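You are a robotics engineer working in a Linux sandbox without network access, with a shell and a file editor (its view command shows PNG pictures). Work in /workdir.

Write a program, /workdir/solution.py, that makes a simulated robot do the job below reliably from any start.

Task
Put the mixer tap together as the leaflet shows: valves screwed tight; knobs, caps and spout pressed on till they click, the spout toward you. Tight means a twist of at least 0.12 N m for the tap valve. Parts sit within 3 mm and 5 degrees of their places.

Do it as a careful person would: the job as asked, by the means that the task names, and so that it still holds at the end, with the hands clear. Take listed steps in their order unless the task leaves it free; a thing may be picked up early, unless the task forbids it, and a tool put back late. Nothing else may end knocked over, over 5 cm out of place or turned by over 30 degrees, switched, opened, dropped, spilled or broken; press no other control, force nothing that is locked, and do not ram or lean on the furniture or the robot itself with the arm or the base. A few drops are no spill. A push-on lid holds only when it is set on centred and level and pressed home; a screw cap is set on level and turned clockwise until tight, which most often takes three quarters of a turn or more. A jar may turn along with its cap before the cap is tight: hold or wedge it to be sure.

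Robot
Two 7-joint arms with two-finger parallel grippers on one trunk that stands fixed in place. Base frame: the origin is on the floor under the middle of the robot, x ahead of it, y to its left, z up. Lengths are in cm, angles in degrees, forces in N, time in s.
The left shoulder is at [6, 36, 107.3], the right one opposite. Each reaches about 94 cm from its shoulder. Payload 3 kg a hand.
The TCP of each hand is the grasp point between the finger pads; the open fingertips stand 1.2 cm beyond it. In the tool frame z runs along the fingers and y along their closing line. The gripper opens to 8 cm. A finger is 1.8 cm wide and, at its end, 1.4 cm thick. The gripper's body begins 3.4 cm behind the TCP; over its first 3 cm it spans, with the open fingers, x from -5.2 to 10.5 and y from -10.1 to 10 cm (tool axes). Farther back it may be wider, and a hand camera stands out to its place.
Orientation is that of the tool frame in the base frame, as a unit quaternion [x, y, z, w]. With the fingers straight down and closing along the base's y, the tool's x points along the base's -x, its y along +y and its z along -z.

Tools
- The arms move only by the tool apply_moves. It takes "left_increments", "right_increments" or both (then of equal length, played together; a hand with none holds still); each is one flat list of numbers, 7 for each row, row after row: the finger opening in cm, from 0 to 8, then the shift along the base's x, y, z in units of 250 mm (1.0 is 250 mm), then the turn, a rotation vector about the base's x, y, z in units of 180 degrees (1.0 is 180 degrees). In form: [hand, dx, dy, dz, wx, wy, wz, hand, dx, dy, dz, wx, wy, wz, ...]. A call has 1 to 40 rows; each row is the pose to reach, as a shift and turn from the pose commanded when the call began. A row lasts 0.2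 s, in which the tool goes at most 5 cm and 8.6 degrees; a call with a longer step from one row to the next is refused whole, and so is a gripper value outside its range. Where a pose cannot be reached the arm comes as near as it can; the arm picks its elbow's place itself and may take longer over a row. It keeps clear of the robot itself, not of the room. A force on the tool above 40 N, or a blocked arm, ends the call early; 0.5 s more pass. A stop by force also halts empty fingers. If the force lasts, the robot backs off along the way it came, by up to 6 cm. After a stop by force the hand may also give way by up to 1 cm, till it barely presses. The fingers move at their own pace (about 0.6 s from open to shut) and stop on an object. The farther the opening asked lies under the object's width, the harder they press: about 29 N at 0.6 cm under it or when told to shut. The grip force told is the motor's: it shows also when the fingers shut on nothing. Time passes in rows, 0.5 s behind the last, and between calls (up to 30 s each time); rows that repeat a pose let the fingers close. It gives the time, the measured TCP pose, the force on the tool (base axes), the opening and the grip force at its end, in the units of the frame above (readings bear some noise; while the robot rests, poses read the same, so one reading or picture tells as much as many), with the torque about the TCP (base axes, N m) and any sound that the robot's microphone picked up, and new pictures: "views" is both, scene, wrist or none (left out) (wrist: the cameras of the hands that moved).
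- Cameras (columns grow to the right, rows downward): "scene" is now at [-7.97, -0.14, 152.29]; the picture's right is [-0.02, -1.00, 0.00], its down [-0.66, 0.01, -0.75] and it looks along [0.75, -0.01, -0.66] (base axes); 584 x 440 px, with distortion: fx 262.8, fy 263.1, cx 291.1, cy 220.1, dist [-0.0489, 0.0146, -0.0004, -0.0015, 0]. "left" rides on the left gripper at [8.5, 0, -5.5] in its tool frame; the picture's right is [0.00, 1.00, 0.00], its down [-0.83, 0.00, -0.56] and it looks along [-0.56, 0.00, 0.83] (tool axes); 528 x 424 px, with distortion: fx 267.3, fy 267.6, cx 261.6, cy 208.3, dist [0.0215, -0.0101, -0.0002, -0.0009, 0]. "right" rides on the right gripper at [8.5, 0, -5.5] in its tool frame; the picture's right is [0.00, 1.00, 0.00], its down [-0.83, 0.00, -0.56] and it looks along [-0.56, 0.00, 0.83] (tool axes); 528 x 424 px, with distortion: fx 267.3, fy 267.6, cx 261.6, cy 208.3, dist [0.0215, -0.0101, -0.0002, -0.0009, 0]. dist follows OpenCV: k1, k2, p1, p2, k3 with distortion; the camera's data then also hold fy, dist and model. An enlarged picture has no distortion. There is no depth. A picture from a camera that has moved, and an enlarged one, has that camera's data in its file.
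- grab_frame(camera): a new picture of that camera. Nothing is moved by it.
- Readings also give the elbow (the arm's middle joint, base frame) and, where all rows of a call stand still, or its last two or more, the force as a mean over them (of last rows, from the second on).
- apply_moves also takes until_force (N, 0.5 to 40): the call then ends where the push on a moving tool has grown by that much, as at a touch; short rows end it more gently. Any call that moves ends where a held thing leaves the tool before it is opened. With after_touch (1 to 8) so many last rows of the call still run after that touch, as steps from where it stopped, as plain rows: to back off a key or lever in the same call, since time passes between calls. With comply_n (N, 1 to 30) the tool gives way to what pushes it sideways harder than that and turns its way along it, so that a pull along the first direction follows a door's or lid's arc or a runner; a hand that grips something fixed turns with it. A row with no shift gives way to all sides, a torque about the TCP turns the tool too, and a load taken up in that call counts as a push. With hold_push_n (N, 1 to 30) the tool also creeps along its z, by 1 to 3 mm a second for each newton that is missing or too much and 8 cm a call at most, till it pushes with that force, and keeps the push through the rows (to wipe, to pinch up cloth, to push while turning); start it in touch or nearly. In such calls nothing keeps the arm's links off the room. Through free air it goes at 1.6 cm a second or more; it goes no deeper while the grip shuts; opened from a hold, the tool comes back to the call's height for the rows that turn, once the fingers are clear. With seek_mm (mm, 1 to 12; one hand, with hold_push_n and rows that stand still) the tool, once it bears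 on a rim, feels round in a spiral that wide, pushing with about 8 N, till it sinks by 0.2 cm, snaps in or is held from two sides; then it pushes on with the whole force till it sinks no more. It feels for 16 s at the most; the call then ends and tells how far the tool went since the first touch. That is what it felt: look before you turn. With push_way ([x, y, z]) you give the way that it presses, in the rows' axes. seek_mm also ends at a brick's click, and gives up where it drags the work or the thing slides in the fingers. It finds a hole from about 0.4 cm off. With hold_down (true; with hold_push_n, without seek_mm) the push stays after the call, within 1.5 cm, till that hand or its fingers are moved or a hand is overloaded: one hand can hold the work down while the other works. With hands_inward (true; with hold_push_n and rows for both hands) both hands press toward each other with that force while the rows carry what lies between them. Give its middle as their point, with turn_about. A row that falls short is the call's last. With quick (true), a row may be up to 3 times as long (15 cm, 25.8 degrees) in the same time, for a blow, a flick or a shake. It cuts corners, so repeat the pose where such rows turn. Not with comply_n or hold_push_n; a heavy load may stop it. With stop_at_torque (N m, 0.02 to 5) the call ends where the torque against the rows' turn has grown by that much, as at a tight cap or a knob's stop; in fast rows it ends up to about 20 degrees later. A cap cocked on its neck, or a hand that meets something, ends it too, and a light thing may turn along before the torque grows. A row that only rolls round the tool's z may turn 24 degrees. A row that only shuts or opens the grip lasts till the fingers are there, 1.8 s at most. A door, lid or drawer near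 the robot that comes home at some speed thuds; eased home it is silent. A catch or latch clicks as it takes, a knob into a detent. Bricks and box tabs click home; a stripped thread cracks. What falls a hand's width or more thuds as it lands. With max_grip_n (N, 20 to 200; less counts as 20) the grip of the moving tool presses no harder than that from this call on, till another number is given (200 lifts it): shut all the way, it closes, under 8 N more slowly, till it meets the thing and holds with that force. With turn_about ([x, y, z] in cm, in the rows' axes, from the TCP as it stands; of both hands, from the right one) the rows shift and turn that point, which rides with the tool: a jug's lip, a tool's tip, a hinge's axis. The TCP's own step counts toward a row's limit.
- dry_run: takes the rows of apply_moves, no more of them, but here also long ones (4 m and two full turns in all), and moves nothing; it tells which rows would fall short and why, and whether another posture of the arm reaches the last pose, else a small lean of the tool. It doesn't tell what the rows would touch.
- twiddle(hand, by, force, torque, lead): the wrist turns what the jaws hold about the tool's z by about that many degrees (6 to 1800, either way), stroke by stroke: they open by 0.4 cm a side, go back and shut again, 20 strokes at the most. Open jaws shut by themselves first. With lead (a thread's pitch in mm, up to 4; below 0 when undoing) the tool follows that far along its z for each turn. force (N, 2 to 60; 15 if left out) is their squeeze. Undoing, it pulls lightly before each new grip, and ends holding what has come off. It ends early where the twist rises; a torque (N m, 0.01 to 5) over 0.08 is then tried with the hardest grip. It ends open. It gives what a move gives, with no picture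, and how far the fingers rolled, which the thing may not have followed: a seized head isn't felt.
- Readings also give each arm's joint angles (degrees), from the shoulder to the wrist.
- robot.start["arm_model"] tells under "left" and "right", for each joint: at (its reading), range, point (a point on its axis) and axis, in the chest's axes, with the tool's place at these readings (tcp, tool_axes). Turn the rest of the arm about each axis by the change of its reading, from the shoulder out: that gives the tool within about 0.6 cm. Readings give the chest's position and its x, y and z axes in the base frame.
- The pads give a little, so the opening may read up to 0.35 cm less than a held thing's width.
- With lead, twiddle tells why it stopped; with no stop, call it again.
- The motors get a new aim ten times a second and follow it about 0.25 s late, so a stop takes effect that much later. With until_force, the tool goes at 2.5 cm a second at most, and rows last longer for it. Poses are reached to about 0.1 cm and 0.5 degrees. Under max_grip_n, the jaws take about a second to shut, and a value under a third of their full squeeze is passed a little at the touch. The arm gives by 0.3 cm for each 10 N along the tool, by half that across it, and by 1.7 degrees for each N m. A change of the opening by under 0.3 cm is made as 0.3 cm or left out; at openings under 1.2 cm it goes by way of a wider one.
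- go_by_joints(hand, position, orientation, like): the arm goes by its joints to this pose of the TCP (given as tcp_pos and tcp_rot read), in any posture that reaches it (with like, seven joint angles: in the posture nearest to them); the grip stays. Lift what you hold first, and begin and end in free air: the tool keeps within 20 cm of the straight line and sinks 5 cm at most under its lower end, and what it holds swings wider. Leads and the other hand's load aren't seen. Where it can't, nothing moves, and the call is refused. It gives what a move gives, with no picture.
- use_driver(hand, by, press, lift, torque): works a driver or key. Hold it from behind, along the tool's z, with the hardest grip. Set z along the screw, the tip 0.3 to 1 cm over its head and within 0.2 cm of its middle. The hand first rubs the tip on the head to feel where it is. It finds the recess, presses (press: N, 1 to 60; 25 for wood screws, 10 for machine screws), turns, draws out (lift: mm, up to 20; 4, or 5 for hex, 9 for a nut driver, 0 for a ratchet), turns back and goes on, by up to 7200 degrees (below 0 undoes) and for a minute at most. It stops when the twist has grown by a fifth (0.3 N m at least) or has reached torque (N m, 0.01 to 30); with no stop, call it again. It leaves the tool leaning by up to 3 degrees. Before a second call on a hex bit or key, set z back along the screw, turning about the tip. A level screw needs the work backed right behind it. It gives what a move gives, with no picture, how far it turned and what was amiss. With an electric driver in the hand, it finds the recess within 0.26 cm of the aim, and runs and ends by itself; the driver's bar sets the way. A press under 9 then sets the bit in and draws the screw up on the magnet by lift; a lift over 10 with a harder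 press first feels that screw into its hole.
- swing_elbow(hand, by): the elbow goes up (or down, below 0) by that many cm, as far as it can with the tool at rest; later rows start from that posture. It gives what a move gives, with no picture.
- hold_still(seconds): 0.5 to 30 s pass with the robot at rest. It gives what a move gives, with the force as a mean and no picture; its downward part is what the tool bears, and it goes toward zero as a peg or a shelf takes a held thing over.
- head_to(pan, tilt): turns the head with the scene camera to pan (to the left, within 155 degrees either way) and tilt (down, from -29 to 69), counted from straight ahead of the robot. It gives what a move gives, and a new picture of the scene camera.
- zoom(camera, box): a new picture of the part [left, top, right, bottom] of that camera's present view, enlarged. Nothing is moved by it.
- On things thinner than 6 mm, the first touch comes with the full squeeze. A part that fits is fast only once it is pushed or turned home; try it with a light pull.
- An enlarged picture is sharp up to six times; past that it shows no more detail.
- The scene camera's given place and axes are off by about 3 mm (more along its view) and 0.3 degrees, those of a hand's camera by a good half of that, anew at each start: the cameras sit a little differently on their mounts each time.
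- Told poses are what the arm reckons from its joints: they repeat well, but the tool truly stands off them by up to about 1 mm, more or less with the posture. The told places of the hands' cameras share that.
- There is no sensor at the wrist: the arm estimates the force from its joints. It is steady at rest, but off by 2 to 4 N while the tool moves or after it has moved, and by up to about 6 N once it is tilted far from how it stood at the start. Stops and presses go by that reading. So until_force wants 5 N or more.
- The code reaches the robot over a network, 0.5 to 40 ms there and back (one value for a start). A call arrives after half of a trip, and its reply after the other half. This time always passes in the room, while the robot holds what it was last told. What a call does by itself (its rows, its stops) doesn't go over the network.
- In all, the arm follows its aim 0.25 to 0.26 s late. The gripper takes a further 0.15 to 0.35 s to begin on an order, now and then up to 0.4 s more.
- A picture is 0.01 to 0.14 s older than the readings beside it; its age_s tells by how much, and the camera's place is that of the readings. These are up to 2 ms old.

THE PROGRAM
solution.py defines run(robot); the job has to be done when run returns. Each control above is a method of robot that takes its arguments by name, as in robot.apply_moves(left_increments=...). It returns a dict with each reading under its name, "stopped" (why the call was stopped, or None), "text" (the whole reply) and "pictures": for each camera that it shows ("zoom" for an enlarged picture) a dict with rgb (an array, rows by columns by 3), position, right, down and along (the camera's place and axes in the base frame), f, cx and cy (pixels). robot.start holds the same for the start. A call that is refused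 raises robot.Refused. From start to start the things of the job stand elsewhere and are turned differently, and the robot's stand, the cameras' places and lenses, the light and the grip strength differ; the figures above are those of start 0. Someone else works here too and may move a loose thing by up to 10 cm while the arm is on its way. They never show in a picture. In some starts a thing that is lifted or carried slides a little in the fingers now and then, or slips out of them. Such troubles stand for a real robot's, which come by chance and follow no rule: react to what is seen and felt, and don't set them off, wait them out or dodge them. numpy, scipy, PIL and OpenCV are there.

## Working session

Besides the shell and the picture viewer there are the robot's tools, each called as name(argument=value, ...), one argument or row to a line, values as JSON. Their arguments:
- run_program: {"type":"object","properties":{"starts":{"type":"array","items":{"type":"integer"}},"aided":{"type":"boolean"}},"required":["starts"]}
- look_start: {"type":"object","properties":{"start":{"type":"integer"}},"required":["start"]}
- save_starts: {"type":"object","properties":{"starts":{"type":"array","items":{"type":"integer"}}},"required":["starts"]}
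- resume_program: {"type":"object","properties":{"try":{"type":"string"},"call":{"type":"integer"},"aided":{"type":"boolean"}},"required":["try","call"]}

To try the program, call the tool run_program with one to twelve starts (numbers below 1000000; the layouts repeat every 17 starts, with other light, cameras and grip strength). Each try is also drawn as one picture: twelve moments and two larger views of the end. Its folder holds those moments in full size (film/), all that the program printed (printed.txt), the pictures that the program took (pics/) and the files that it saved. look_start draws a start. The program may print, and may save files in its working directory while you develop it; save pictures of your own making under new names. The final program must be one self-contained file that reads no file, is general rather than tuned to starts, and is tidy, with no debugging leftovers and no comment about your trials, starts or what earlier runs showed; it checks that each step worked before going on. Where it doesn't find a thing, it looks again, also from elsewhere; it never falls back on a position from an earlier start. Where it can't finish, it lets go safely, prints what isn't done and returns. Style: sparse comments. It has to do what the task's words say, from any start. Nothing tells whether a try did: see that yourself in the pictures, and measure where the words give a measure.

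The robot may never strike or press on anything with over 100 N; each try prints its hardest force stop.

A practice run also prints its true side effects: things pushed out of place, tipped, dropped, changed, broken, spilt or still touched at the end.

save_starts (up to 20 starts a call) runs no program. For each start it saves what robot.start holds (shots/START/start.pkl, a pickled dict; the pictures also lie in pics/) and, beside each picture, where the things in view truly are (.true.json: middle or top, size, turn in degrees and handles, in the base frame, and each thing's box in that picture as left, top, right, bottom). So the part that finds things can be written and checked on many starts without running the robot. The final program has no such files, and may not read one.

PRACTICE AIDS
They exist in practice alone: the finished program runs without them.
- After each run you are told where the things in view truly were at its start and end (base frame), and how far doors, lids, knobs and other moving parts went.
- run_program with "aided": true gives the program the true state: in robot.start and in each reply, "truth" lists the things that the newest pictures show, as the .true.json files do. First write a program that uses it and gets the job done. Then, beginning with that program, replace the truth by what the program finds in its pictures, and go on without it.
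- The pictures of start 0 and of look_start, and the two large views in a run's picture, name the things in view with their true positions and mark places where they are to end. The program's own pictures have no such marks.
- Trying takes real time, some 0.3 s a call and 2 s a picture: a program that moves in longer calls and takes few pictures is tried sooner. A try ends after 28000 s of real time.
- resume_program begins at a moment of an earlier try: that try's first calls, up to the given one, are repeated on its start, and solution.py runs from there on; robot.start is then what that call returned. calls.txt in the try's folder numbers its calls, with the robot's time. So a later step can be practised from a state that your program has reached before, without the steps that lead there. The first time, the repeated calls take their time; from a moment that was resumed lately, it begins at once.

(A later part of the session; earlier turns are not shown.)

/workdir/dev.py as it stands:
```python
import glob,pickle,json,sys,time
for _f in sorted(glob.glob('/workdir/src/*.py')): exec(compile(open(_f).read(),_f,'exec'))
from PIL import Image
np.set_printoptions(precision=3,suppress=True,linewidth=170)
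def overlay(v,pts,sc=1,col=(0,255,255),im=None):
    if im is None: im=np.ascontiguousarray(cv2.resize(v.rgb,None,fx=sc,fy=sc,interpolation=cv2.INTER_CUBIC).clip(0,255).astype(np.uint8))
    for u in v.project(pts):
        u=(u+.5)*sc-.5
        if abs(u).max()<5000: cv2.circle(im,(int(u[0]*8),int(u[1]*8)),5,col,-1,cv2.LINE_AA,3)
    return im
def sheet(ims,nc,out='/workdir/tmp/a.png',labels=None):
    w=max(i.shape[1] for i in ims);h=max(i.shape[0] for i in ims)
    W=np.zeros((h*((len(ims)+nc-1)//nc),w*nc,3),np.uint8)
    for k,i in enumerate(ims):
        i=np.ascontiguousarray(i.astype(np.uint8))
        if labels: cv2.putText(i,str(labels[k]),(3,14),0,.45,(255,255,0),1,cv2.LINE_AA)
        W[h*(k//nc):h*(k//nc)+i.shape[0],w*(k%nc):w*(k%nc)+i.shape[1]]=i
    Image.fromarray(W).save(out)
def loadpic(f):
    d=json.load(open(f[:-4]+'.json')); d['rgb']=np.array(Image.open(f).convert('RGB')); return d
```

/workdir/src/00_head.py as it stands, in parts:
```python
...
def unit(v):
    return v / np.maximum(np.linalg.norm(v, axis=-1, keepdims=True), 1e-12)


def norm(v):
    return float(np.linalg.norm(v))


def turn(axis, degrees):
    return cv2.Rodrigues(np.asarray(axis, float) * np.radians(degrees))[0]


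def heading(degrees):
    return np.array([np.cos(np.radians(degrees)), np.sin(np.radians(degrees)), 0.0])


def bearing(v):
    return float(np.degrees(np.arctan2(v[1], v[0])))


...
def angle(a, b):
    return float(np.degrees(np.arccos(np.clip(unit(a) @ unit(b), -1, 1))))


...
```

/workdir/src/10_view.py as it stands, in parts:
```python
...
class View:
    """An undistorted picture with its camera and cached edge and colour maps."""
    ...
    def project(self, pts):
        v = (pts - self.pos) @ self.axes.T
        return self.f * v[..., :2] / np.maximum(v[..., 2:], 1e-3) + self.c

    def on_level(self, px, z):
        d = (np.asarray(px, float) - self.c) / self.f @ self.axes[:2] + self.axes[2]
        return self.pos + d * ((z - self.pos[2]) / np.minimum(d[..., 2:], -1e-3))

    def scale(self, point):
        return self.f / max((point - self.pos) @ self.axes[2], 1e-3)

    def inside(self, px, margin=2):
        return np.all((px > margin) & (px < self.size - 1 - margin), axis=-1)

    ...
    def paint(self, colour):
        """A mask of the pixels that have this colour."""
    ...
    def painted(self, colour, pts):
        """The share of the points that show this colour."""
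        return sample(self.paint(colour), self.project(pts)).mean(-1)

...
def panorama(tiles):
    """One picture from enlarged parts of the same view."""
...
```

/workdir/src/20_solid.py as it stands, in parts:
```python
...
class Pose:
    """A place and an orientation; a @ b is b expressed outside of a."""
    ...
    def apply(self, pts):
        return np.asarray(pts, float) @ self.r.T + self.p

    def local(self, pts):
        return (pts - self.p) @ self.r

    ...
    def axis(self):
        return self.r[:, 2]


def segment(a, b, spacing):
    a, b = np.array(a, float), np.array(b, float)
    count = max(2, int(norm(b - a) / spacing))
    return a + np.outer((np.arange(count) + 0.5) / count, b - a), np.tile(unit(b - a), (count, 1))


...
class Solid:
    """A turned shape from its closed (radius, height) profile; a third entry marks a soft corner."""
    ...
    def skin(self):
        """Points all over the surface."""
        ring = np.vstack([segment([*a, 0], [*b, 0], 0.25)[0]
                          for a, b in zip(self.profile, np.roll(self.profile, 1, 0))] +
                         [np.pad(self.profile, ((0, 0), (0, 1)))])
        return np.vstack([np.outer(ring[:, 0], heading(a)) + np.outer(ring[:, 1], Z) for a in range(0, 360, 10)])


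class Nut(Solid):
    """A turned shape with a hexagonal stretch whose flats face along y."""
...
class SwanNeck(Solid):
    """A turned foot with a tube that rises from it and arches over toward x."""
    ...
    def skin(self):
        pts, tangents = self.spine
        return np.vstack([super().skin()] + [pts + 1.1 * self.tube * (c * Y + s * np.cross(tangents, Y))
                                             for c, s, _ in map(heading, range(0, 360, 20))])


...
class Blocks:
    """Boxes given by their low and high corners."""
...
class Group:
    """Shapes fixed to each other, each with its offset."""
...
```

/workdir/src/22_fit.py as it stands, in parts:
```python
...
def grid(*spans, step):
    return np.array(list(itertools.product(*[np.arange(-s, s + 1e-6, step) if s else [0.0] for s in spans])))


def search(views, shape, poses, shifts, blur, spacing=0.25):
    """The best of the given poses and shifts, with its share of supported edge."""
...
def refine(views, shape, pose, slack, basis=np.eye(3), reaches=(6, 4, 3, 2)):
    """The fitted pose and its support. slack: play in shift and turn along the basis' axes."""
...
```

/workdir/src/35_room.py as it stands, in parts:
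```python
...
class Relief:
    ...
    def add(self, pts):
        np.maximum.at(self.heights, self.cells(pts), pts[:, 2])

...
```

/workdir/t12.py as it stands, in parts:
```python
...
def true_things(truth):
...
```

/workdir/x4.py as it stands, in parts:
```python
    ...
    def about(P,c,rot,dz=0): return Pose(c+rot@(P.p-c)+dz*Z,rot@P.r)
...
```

View /workdir/tmp/a.png

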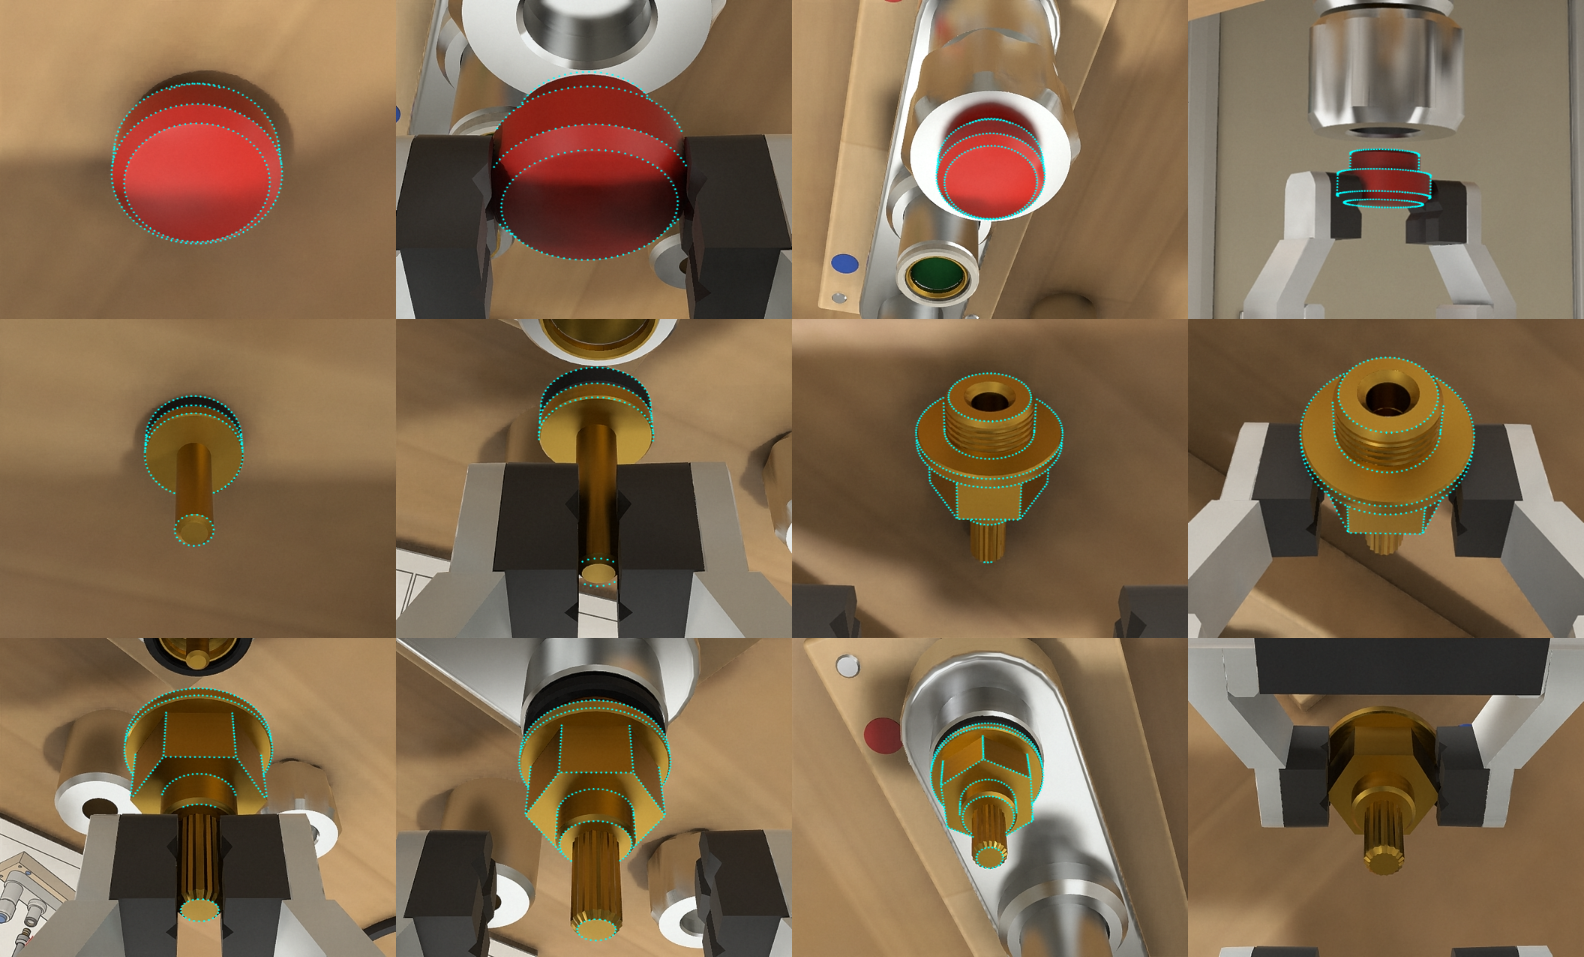

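```bash
cd /workdir && cat > src/25_parts.py <<'E'
# ---------------------------------------------------------------- the kit
# Heights count from a part's foot, and on the tap and the rack from the table.

BOARD, BODY, SIDE, CENTRE, LIP = 3.0, 5.6, 7.4, 9.8, 0.3
SPREAD, DOTS = 7.6, 3.7
RACK, RIDGE, SOCKET, SOCKET_FLOOR = 1.4, 2.2, 3.3, 1.2


def post(radius, height):
    return Solid((0, -height), (radius, -height, 0), (radius, -0.09), (radius - 0.09, 0), (1.1, 0),
                 (1.1, LIP), (1.045, LIP), (0.96, 0.14), (0.96, -1.3, 0), (0, -1.3))


def seat(side):
    """The middle of a post's shoulder in the tap's axes: x to the back, y to the red side."""
    return np.array([0, side * SPREAD, SIDE if side else CENTRE])


def dot(side):
    return np.array([-DOTS, side * SPREAD, BOARD])


SIDE_POST, CENTRE_POST = post(1.6, SIDE - BODY), post(1.5, CENTRE - BODY)
DOT = Solid((0, 0), (0.65, 0, 0), (0.65, 0.02), (0, 0.02))
TAP = Group((seat(0), CENTRE_POST), *((seat(s), SIDE_POST) for s in (1, -1)), *((dot(s), DOT) for s in (1, -1)),
            (0 * Z, Blocks([((-4.7, -11.4, 0), (4.7, 11.4, BOARD - 0.02)), ((-2.4, -9, 0), (2.4, 9, BODY - 0.1))])))
SPOUT_STAND = Solid((0, RACK), (2.2, RACK), (2.2, SOCKET), (1.5, SOCKET), (1.5, 4.48), (0.95, 4.95), (0.89, 4.96, 0),
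                    (0.89, 11, 0), (0, 11))


class Kind:
    """A sort of part: its shape and colour, the width gripped, and the fingertips' height on it."""

    def __init__(self, name, colour, width, tips, shape):
        self.name, self.colour, self.width, self.tips, self.shape = name, colour, width, tips, shape
        self.skin = shape.skin()
        self.soft = colour == "black"
        self.middle = shape.top / 2 * Z
        self.patch = self.skin[self.skin[:, 2] > {"grey": shape.top - 0.25, "brass": 0.5}.get(colour, 0.15)]
        self.patch = self.patch[np.linspace(0, len(self.patch) - 1, 29).astype(int)]

    def rests(self):
        """The poses in which it can lie on a table, its middle over the origin and its axis toward x."""
        side = self.skin[np.abs(self.skin[:, 1]) < 1e-6][:, ::2]
        hull = cv2.convexHull(side.astype(np.float32))[:, 0].astype(float)
        hull = cv2.approxPolyDP(hull.astype(np.float32), 0.03, True)[:, 0].astype(float)
        weight = np.array([0, np.average(side[:, 1], weights=np.abs(side[:, 0]) + 1e-3)])
        poses = []
        for a, b in zip(hull, np.roll(hull, -1, 0)):
            along = unit(b - a)
            up = unit(weight - a - along * ((weight - a) @ along))
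            if norm(b - a) > 0.55 and 0 < (weight - a) @ along < norm(b - a) and up[0] < 1e-3:
                rot = turn(Y, angle(np.array([up[0], 0, up[1]]), Z))
                poses.append(Pose([-(rot @ self.middle)[0], 0, -a @ up], rot))
        return sorted(poses, key=lambda p: -p.axis[2])


O_RING = Solid((1.15, 0.1), (1.24, 0), (1.41, 0), (1.51, 0.1), (1.51, 0.3), (1.41, 0.4), (1.24, 0.4), (1.15, 0.3))
BUTTON = Solid((0, 0), (0.89, 0, 0), (0.97, 0.09), (0.97, 0.68, 0), (1.3, 0.68), (1.3, 1.29), (1.1, 1.5), (0, 1.5))

INSERT = Kind("flow insert", "green", 1.76, 0.8, Solid(
    (0, 0), (0.79, 0), (0.88, 0.09), (0.88, 1.51), (0.79, 1.6), (0, 1.6)))
COLLAR = Kind("spout collar", "grey", 4.6, 0.2, Solid(
    (1.56, 0, 0), (2.3, 0), (2.3, 0.7), (2.0, 1.3), (1.56, 1.3)))
JUMPER = Kind("washer jumper", "brass", 0.6, 1.6, Solid(
    (0, 0), (0.79, 0, 0), (0.855, 0.065), (0.855, 0.4), (0.855, 0.65), (0.3, 0.65, 0), (0.3, 2.83), (0.23, 2.9),
    (0, 2.9)))
SEAL = Kind("valve seal", "black", 3.0, 0.03, O_RING)
RING = Kind("spout ring", "grey", 3.0, 0.03, O_RING)
VALVE = Kind("tap valve", "brass", 0.8, 3.1, Nut(
    2.2, 1.06, 2.3, (0, 1.5), (0.37, 1.5, 0), (0.37, 0.2), (0.55, 0), (0.82, 0), (0.92, 0.1, 0), (0.92, 0.85),
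    (1.5, 0.85), (1.5, 1.06), (0.7, 1.06, 0), (0.7, 2.3), (0.7, 2.88, 0), (0.63, 2.95), (0.4, 2.95, 0),
    (0.4, 4.4, 0), (0.3, 4.5), (0, 4.5)))
SHROUD = Kind("valve shroud", "grey", 4.05, 2.0, Solid(
    (1.9, 0, 0), (2.1, 0), (1.985, 3.85), (1.795, 4.2), (0.765, 4.2), (0.765, 4.1, 0), (1.8, 4.0, 0)))
KNOB = Kind("tap knob", "grey", 4.5, 0.9, Solid(
    (0, 0), (2.15, 0, 0), (2.15, 2.6, 0), (2.0, 3.1), (1.135, 3.1), (1.03, 3.0), (1.03, 2.5, 0), (0, 2.5)))
RED_CAP = Kind("red index cap", "red", 2.6, 0.72, BUTTON)
BLUE_CAP = Kind("blue index cap", "blue", 2.6, 0.72, BUTTON)
SPOUT = Kind("swan-neck spout", "grey", 1.8, 12.5, SwanNeck(
    0.89, 10.0, 4.5, 7.7, (0, 0), (0.7, 0, 0), (0.9, 0.25), (0.9, 2.1, 0), (1.5, 2.1), (1.5, 3.28), (0.95, 3.75),
    (0, 3.75)))
KIT = [INSERT, COLLAR, JUMPER, JUMPER, SEAL, SEAL, RING, VALVE, VALVE,
       SHROUD, SHROUD, KNOB, KNOB, RED_CAP, BLUE_CAP, SPOUT]
E
cat > src/27_find.py <<'E'
# ---------------------------------------------------------------- finding things

def circle(radius, count=12):
    return radius * np.array([heading(a) for a in np.arange(count) * 360 / count])


def find_tap(view):
    """The tap's pose from the brass mouths of its side posts and the dots beside them, or None."""
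    mask = cv2.morphologyEx(view.paint("brass").astype(np.uint8), cv2.MORPH_CLOSE, np.ones((7, 7), np.uint8))
    _, _, stats, _ = cv2.connectedComponentsWithStats(mask)
    stats = stats[1:][np.argsort(-stats[1:, 4])[:20]]
    mouths = view.on_level(stats[:, :2] + stats[:, 2:4] / 2, view.pos[2] - 1) - view.pos
    best = 0.3, None
    for (left, wide), (right, _) in itertools.permutations(zip(mouths, stats[:, 2]), 2):
        drop = 2 * SPREAD / max(norm(left - right), 1e-6)
        pose = Pose(view.pos + drop * (left + right) / 2 - (SIDE + LIP) * Z, turn(Z, bearing(left - right) - 90))
        if not 45 < pose.p[2] < 105 or not 1.2 < wide / view.scale(view.pos + drop * left) < 3.2:
            continue
        marks = [view.painted(colour, pose.apply(dot(side) + grid(1, 1, 0, step=0.25)))
                 for colour, side in (("red", 1), ("blue", -1))]
        if max(marks) > 0.08:
            sight = unit(pose.p - view.pos)
            poses = [pose @ Pose(0 * Z, turn(Z, a)) + d * sight for a in (-1.5, 0, 1.5) for d in (-2, 0, 2)]
            _, pose = search([view], TAP, poses, grid(0.5, 0.5, 0, step=0.1), 0.1)
            best = max(best, refine([view], TAP, pose, [3, 3, 3, 0, 0, 3], reaches=(4, 3, 2)), key=lambda b: b[0])
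    return best[1]


def scan(view, shape, colour, patch, rests, spots):
    """Fitted (support, pose) of a shape that rests over one of the spots, the best first."""
    ground = circle(shape.radius + 1)
    spots = spots[view.inside(view.project(spots), 5)]
    spots = spots[view.painted(colour, spots[:, None] + np.vstack([r.apply(patch[::3]) for r in rests[::4]])) > 0.2]
    spots = spots[view.painted("wood", spots[:, None] + ground) > 0.3]
    found = []
    for rest in rests:
        near = spots[view.painted(colour, spots[:, None] + rest.apply(patch)) > 0.45]
        blocks = np.unique(near[:, :2] // 3, axis=0, return_inverse=True)[1].ravel()
        for block in set(blocks):
            here = near[blocks == block]
            shifts = (here[:, None] - here.mean(0) + grid(0.13, 0.13, 0, step=0.13)).reshape(-1, 3)
            found.append(search([view], shape, [rest + here.mean(0)], shifts, 0.09))
    fitted = []
    for support, pose in sorted(found, key=lambda f: -f[0]):
        if support > 0.17 and len(fitted) < 6 and all(norm(pose.p - p.p) > 2.5 for _, p in fitted):
            fitted.append(settle([view], shape, pose, 0.15, (3, 2, 2)))
    return sorted(fitted, key=lambda f: -f[0])


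def settle(views, shape, pose, span, reaches=(6, 4, 3, 2), lift=0.05):
    """Fits a shape that rests on something level and lies within span of the pose."""
    rolls = range(0, 60, 12) if isinstance(shape, Nut) else (0,)
    turns = (0,) if angle(pose.axis, Z) % 177 < 3 and not isinstance(shape, SwanNeck) else (-6, 0, 6)
    middle = pose.apply(shape.top / 2 * Z) if not isinstance(shape, SwanNeck) else pose.p
    poses = [about(pose, middle, turn(Z, a) @ turn(pose.axis, roll)) for a in turns for roll in rolls]
    step = max(0.04, span / 22)
    _, pose = search(views, shape, poses, grid(span, span, 0, step=step), step)
    return refine(views, shape, pose, [1, 1, lift, 0, 0, 8], reaches=reaches)


def turned(rest, step=12):
    """A resting pose in all the headings that look different."""
    return [Pose(0 * Z, turn(Z, a)) @ rest for a in (range(0, 360, step) if abs(rest.axis[2]) < 0.99 else (0,))]


def find_parts(view, kind, spots, fallen=False):
    """Where the picture shows a kind of part over the spots on the table, as (support, pose)."""
    if kind is SPOUT:
        patch = circle(1.2, 18) + 4.7 * Z
        stands = scan(view, SPOUT_STAND, "grey", patch, [Pose(0 * Z)], spots)
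        found = []
        for _, stand in stands[:3]:
            poses = [Pose(stand.p + SOCKET_FLOOR * Z, turn(Z, a) @ turn(Y, 2)) for a in range(0, 360, 5)]
            _, pose = search([view], kind.shape, poses, grid(0.1, 0.1, 0, step=0.1), 0.15)
            found.append(refine([view], kind.shape, pose, [0.2, 0.2, 0.05, 2, 2, 8]))
        return found
    rests = kind.rests()
    if kind.shape is O_RING:
        rests = [Pose(h * Z) for h in ((RIDGE, RACK, 0) if fallen else (RIDGE,))]
    elif not fallen:
        rests = [r for r in rests if 95 < angle(r.axis, Z) < 120] if kind is VALVE else rests[:1]
    found = [f for rest in rests for f in scan(view, kind.shape, kind.colour, kind.patch, turned(rest), spots)]
    return [f for f in found if view.painted(kind.colour, f[1].apply(kind.patch)) > 0.45]
E
python - <<'E'
s=open('src/20_solid.py').read()
s=s.replace('''def segment(a, b, spacing):''','''def about(pose, point, rot):
    """The pose turned about a point."""
    return Pose(point + rot @ (pose.p - point), rot @ pose.r)


def segment(a, b, spacing):''',1)
open('src/20_solid.py','w').write(s)
E
cat > t15.py <<'E'
from t12 import *
if len(sys.argv)<2:
  for k in dict.fromkeys(KIT[:-1]): print(k.name,[(round(angle(r.axis,Z),1),r.p.round(2).tolist()) for r in k.rests()])
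ims=[]
for n in [int(a) for a in sys.argv[1:]] or range(17):
    d=pickle.load(open(f'sv/{n}.pkl','rb')); T=true_things(d['truth']); t0=time.time()
    v=panorama(d['scene']); tap=find_tap(v); t1=time.time()
    if tap is None: print(n,'no tap'); continue
    print(n,v.size,tap.p,round(bearing(tap.r[:,0]),1),round(refine([v],TAP,tap,[0]*6,reaches=(2,))[0],2),round(t1-t0,1))
E
time python t15.py
```

```text
flow insert [(0.0, [-0.0, 0.0, 0.0]), (90.0, [-0.8, 0.0, 0.88]), (180.0, [-0.0, 0.0, 1.6])]
spout collar [(0.0, [-0.0, 0.0, 0.0]), (90.0, [-0.65, 0.0, 2.3]), (180.0, [-0.0, 0.0, 1.3])]
washer jumper [(0.0, [-0.0, 0.0, 0.0]), (104.3, [-1.41, 0.0, 0.99])]
valve seal [(0.0, [-0.0, 0.0, 0.0]), (180.0, [-0.0, 0.0, 0.4])]
spout ring [(0.0, [-0.0, 0.0, 0.0]), (180.0, [-0.0, 0.0, 0.4])]
tap valve [(0.0, [-0.0, 0.0, 0.0]), (51.3, [-1.76, 0.0, 0.64]), (108.2, [-2.14, 0.0, 1.76]), (180.0, [-0.0, 0.0, 4.5])]
valve shroud [(0.0, [-0.0, 0.0, 0.0]), (91.7, [-2.1, 0.0, 2.1]), (180.0, [-0.0, 0.0, 4.2])]
tap knob [(0.0, [-0.0, 0.0, 0.0]), (90.0, [-1.55, 0.0, 2.15]), (180.0, [-0.0, 0.0, 3.1])]
red index cap [(0.0, [-0.0, 0.0, 0.0]), (58.9, [-0.64, 0.0, 0.76]), (90.0, [-0.75, 0.0, 1.3]), (180.0, [-0.0, 0.0, 1.5])]
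blue index cap [(0.0, [-0.0, 0.0, 0.0]), (58.9, [-0.64, 0.0, 0.76]), (90.0, [-0.75, 0.0, 1.3]), (180.0, [-0.0, 0.0, 1.5])]
0 [1584  908] [76.126  5.555 73.622] -0.3 0.44 1.5
1 [1581  905] [64.944 20.604 73.407] -44.5 0.47 1.2
2 [1584  908] [75.231 10.372 73.862] 0.3 0.41 1.3
3 [1584  906] [64.826 -6.266 74.844] -90.1 0.43 1.2
4 [1583  905] [76.05   4.432 73.606] 0.1 0.41 1.5
5 [1584  906] [76.217  4.273 74.506] -0.6 0.46 1.5
6 [1583  906] [75.924  4.708 73.732] 0.2 0.43 1.2
7 [1582  907] [76.649  4.371 72.765] 0.6 0.39 1.2
8 [1582  907] [76.316 -4.828 74.041] 0.1 0.44 1.3
9 [1581  905] [75.667 -4.888 73.599] 0.2 0.42 1.2
10 [1581  905] [64.239 20.409 73.377] -44.8 0.45 2.5
11 [1583  906] [76.275  5.472 74.862] -0.1 0.39 1.3
12 [1583  908] [76.528 14.656 73.716] -0.2 0.42 1.2
13 [1583  907] [65.158 20.258 73.979] -44.9 0.48 1.4
14 [1582  906] [64.661 20.528 73.217] -45.0 0.46 1.7
15 [1582  906] [71.791 13.535 74.013] -45.0 0.46 1.3
16 [1583  908] [76.492  9.946 73.193] 0.1 0.44 2.0
real	0m25.691s
user	0m24.852s
sys	0m1.376s
```

```bash
cd /workdir && cat > t16.py <<'E'
from t12 import *
import os
def setup(n):
    d=pickle.load(open(f'sv/{n}.pkl','rb')); T=true_things(d['truth']); v=panorama(d['scene'])
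    f=f'tmp/tap{n}.pkl'
    if os.path.exists(f): p,r,sh=pickle.load(open(f,'rb')); tap=Pose(p,r)
    else:
        tap=find_tap(v); tap=Pose(v.on_level(v.project(tap.p+6*Z),80)-6*Z,tap.r); _,seen=refine([v],TAP,tap,[3,3,0,0,0,3],reaches=(4,3,2))
        H=[View(d[h][0]) for h in ('left','right')]
        _,tap=search(H,TAP,[seen],grid(1.5,1.5,0,step=.1),.1); s,tap=refine(H,TAP,tap,[3,3,0,0,0,3],reaches=(3,2)); sh=tap.p-seen.p
        pickle.dump((tap.p,tap.r,sh),open(f,'wb'))
    v.pos=v.pos+sh; v.screens=[(tap,TAP)]
    return d,T,v,tap
if __name__=='__main__':
  for n in [int(a) for a in sys.argv[1:]] or range(17):
    d,T,v,tap=setup(n); t0=time.time(); spots=tap.apply(grid(22,44,0,step=.39)); out=[]
    for k in dict.fromkeys(KIT):
        t1=time.time(); F=find_parts(v,k,spots); tr=[P for kk,P in T if kk is k]; s=k.name.split()[-1][:4]+':'
        hit=set()
        for sc,P in F:
            e=[norm(P.p-Q.p) for Q in tr]; i=int(np.argmin(e))
            if e[i]<1: s+=f' {sc:.2f}'+(f'(e{e[i]:.1f})' if e[i]>.45 else '')+(f'(a{angle(P.r[:,0],tr[i].r[:,0]):.0f})' if k is SPOUT else ''); hit.add(i)
            elif sc>.27:
                near=[kk.name.split()[-1][:3] for kk,Q in T if norm((Q.p-P.p)[:2])<3.5]; s+=f' F{sc:.2f}{near[0] if near else tap.local(P.p)[:2].round().astype(int)}'
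        s+=' MISS'*(len(tr)-len(hit)); out.append(s)
    print(n,'|'.join(out),round(time.time()-t0),flush=True)
E
(python t16.py 0 1 2 3 4 5 6 7 8 > tmp/o1 & python t16.py 9 10 11 12 13 14 15 16 > tmp/o2; wait; cat tmp/o1 tmp/o2)
```

```text
0 inse: 0.73|coll: F0.89[ 6 -5] F0.69[6 4] F0.57[ 6 -2] F0.33kno F0.33kno MISS|jump: 0.47 0.45|seal: 0.59 0.57|ring: F0.73[ 5 -5] F0.72[5 3] 0.54 F0.28col|valv: 0.41 F0.40[5 9] F0.32[ 5 -8] 0.31|shro: F0.89[ 2 -5] F0.86[2 4] 0.61 0.53 F0.29kno|knob: F0.88[ 3 -4] F0.60[3 9] 0.51 0.49 F0.39shr F0.38[ 3 -8]|cap: 0.53|cap: 0.62|spou: MISS 11
1 inse: 0.70|coll: F0.73[4 4] 0.58 F0.41[4 8] F0.32[ 3 14]|jump: 0.50 0.48|seal: 0.58 0.57|ring: F0.57sea 0.57(e0.5) F0.30shr F0.27[ 1 11] F0.27shr|valv: 0.36 F0.29[ 2 13] MISS|shro: F0.73[ 2 -6] 0.63 0.56 F0.55[ 2 -3]|knob: F0.76[ 1 10] 0.66 0.53 F0.51[ 2 -4] F0.40[-1 -2]|cap: 0.53|cap: 0.73|spou: 0.57(a2) 9
2 inse: 0.74|coll: F0.80[6 6] F0.77[ 6 -4] 0.64 F0.30kno F0.28kno|jump: 0.51(e0.5) 0.49|seal: 0.57(e0.5) 0.57(e0.5)|ring: F0.78[5 6] F0.71[ 5 -4] 0.54(e0.6) F0.29col|valv: 0.47 F0.41[6 8] 0.36 F0.30[ 5 -7]|shro: F0.79[2 6] F0.78[ 2 -4] 0.65 0.56 F0.43[ 1 -7] F0.28kno|knob: 0.59 0.53 F0.38shr F0.33shr|cap: 0.58|cap: 0.58|spou: 0.44(e0.5)(a2) 10
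3 inse: 0.72|coll: 0.58 F0.31kno|jump: 0.53 0.52|seal: 0.58 0.57|ring: F0.58sea 0.58 F0.57sea F0.27shr|valv: 0.50 F0.38[ 1 13] 0.33|shro: F0.77[ 0 10] 0.61 0.60 F0.57[ 1 -6] F0.34[1 4] F0.34[ 2 -2]|knob: F0.63[ 1 -5] 0.58 0.54 F0.37shr F0.36shr|cap: 0.58|cap: 0.72|spou: F0.36[ 1 -6] 0.44(a3) 9
4 inse: 0.69|coll: 0.63 F0.40[6 4] F0.30kno F0.29[ 7 -8] F0.29[7 8] F0.28kno|jump: 0.46 0.43|seal: MISS MISS|ring: F0.55sea F0.55sea 0.54 F0.28shr|valv: 0.31 F0.31[5 9] 0.28|shro: F0.72[ 2 -5] F0.72[2 3] 0.62 0.52 F0.44[2 8] F0.40kno|knob: F0.77[ 4 -4] 0.68 0.66 F0.45[3 9] F0.40[ 3 -8] F0.35col|cap: 0.62|cap: 0.56|spou: 0.37(a173) 10
5 inse: 0.69|coll: F0.91[ 6 -5] F0.87[ 6 -2] 0.68 F0.63kno F0.37[ 7 -8] F0.33kno|jump: 0.49 0.48|seal: 0.59 MISS|ring: F0.77[ 5 -5] F0.59sea F0.59sea 0.56 F0.31col|valv: F0.45kno 0.43 F0.34[ 5 -8] MISS|shro: 0.66 0.62 F0.58[2 9] F0.41[ 2 -8]|knob: 0.54(e0.5) F0.45shr F0.41[ 2 -8] F0.40[3 9] F0.35shr MISS|cap: 0.65|cap: 0.70|spou: 0.44(e0.5)(a178) 9
6 inse: 0.71(e0.6)|coll: 0.63 F0.42[6 5] F0.40[ 6 -4] F0.29kno F0.28kno|jump: 0.45 0.45|seal: 0.59 MISS|ring: F0.59[5 3] 0.57 F0.28col|valv: 0.39(e0.5) F0.34[5 9] MISS|shro: F0.84[2 5] F0.71[ 2 -5] 0.62(e0.5) 0.51|knob: F0.84[4 4] F0.78[ 4 -4] 0.65 0.56 F0.52[ 3 -8] F0.43[3 9]|cap: 0.53(e0.5)|cap: 0.72|spou: 0.36(a3) 10
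7 inse: 0.67|coll: 0.62 F0.31kno F0.29kno|jump: 0.47 0.17|seal: 0.58 0.57|ring: F0.58sea F0.57sea 0.56|valv: 0.35 F0.35jum F0.31[5 8] 0.28|shro: F0.76[ 2 -4] 0.64 F0.56[2 8] 0.55 F0.37kno|knob: F0.83[ 3 -3] 0.67 0.61 F0.43[2 8] F0.37shr|cap: 0.61|cap: 0.62|spou: 0.42(a3) 10
8 inse: 0.69|coll: F0.74[6 2] F0.71[ 6 -3] 0.66 F0.35[7 8] F0.32kno|jump: 0.50 0.47|seal: 0.58 0.57|ring: F0.58sea 0.58 F0.57sea F0.36[ 6 -9] F0.30col F0.29shr|valv: 0.46 F0.31[6 8] MISS|shro: F0.72[ 2 -5] F0.71[2 5] 0.57 0.55 F0.46[ 2 -9]|knob: F0.72[ 4 -5] 0.55 0.46 F0.38shr F0.38col|cap: 0.62|cap: 0.61|spou: 0.35(a2) 10
9 inse: 0.73|coll: F0.81[ 6 -3] F0.70[6 2] 0.64 F0.32kno F0.28[ 7 -9]|jump: 0.51 0.48|seal: 0.58 0.57|ring: F0.58sea F0.57sea 0.56 F0.51[ 6 -9]|valv: 0.40 0.38 F0.36[ 5 -9] F0.34[5 8]|shro: F0.85[ 2 -5] F0.83[2 4] 0.63 0.59 F0.48[ 2 -8] F0.31kno|knob: F0.53[ 2 -9] 0.53 F0.44shr 0.43 F0.38col F0.36shr|cap: 0.65|cap: 0.69|spou: 0.31(a3) 11
10 inse: 0.67|coll: 0.65 F0.37[4 8] F0.31shr|jump: 0.45 0.45|seal: 0.58 0.58|ring: F0.74[4 4] F0.58sea F0.58sea 0.58 F0.41[ 1 11]|valv: F0.32[ 2 12] 0.29 0.20|shro: F0.80[ 1 -6] F0.80[0 9] F0.70[ 1 -4] 0.61 0.60|knob: F0.81[ 1 10] 0.63 0.55 F0.49[ 2 -4]|cap: 0.62|cap: MISS|spou: 0.41(a2) 9
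11 inse: 0.73|coll: F0.75[6 6] 0.60 F0.37[ 6 -3] F0.34cap F0.29kno F0.27kno|jump: 0.49 0.46 F0.27val|seal: 0.57(e0.5) MISS|ring: F0.66[5 6] F0.57sea F0.57sea 0.54 F0.42shr|valv: 0.38 0.29|shro: F0.70[3 3] F0.56[ 3 -5] 0.41 F0.32kno MISS|knob: 0.55 0.55 F0.43[ 2 -8] F0.32[3 9]|cap: 0.65|cap: 0.44|spou: 0.42(a157) 10
12 inse: 0.66|coll: 0.62 F0.60[ 6 -3] F0.28kno F0.27kno|jump: 0.46 0.44|seal: 0.58 0.58|ring: F0.72[5 4] F0.68[ 5 -4] 0.57 F0.27col|valv: F0.38[5 9] F0.34[ 6 -8] 0.34 0.30|shro: F0.86[ 2 -2] 0.63 0.52 F0.43[ 2 -8] F0.41kno|knob: 0.64 0.51 F0.39shr F0.36shr|cap: 0.60|cap: 0.69|spou: 0.36(a3) 10
13 inse: 0.72|coll: 0.63 F0.39[4 9] F0.28kno F0.28kno|jump: 0.52 0.47 F0.27val|seal: 0.59 0.59|ring: F0.59sea F0.59sea 0.57 F0.40[4 7] F0.30[ 1 12]|valv: F0.53[ 4 -5] 0.48 0.36|shro: F0.78[ 2 -6] 0.63 0.61 F0.60[ 2 -3] F0.29[3 6]|knob: F0.76[ 1 11] 0.60 0.60 F0.34[-1  2]|cap: 0.51|cap: 0.63|spou: MISS 10
14 inse: 0.70|coll: 0.58 F0.41[4 8] F0.36[ 3 14] F0.28kno|jump: 0.49 0.48|seal: 0.58 0.58|ring: 0.60 F0.58sea F0.58sea F0.42[ 2 13]|valv: F0.39[ 2 13] 0.38 MISS|shro: F0.81[ 1 -6] 0.64 0.59 F0.39kno|knob: F0.70[ 1 11] 0.64 0.61|cap: 0.58|cap: 0.63|spou: MISS 9
15 inse: 0.72|coll: 0.64 F0.59[-1 11] F0.33[6 8] F0.29kno|jump: 0.49 0.42|seal: 0.59 0.57|ring: F0.59sea 0.54 F0.30shr F0.29shr F0.29col|valv: 0.44 0.42|shro: 0.64 0.61 F0.43kno F0.37kno|knob: 0.60 0.60 F0.48[-1 -2] F0.45[-1  1]|cap: 0.56|cap: 0.69|spou: 0.45(a2) 9
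16 inse: 0.65|coll: F0.79[ 6 -4] F0.77[6 4] 0.63 F0.34[ 7 -7] F0.30kno F0.29[7 9]|jump: 0.49(e0.5) 0.40|seal: 0.58(e0.5) 0.57(e0.5)|ring: F0.78[ 5 -4] F0.58sea F0.57sea 0.56(e0.5) F0.40[ 6 -7]|valv: F0.37[ 6 -8] F0.36[5 8] 0.32 0.21|shro: F0.85[ 2 -5] F0.78[2 5] F0.63[2 8] 0.62 0.49 F0.39kno|knob: F0.89[ 3 -3] F0.76[4 4] F0.76[3 9] 0.63 0.53 F0.44col|cap: 0.61|cap: 0.69|spou: 0.30(a3) 10
```

```bash
cd /workdir && cat > t17.py <<'E'
from t16 import *
ims=[]
cols={'wood':(150,110,60),'grey':(200,200,200),'red':(255,0,0),'blue':(0,0,255),'green':(0,255,0),'brass':(255,255,0),'black':(0,0,0)}
for n,k in ((0,SPOUT),(0,COLLAR),(13,SPOUT),(14,SPOUT),(4,SEAL),(1,VALVE),(8,VALVE),(10,VALVE),(10,BLUE_CAP),(7,JUMPER),(5,KNOB),(11,SHROUD)):
    d,T,v,tap=setup(n); lab=np.zeros_like(v.rgb)
    for c in cols: lab[v.paint(c)>0]=cols[c]
    for kk,P in T:
        if kk is k:
            u=v.project(P.apply(2*Z)).astype(int)+100; w=50 if k is not SPOUT else 90
            for im in (v.rgb,lab): ims.append(cv2.resize(cv2.copyMakeBorder(im,100,100,100,100,0)[u[1]-w:u[1]+w,u[0]-w:u[0]+w],(160,160)))
sheet(ims,10)
E
python t17.py
```

```text
(no output)
```

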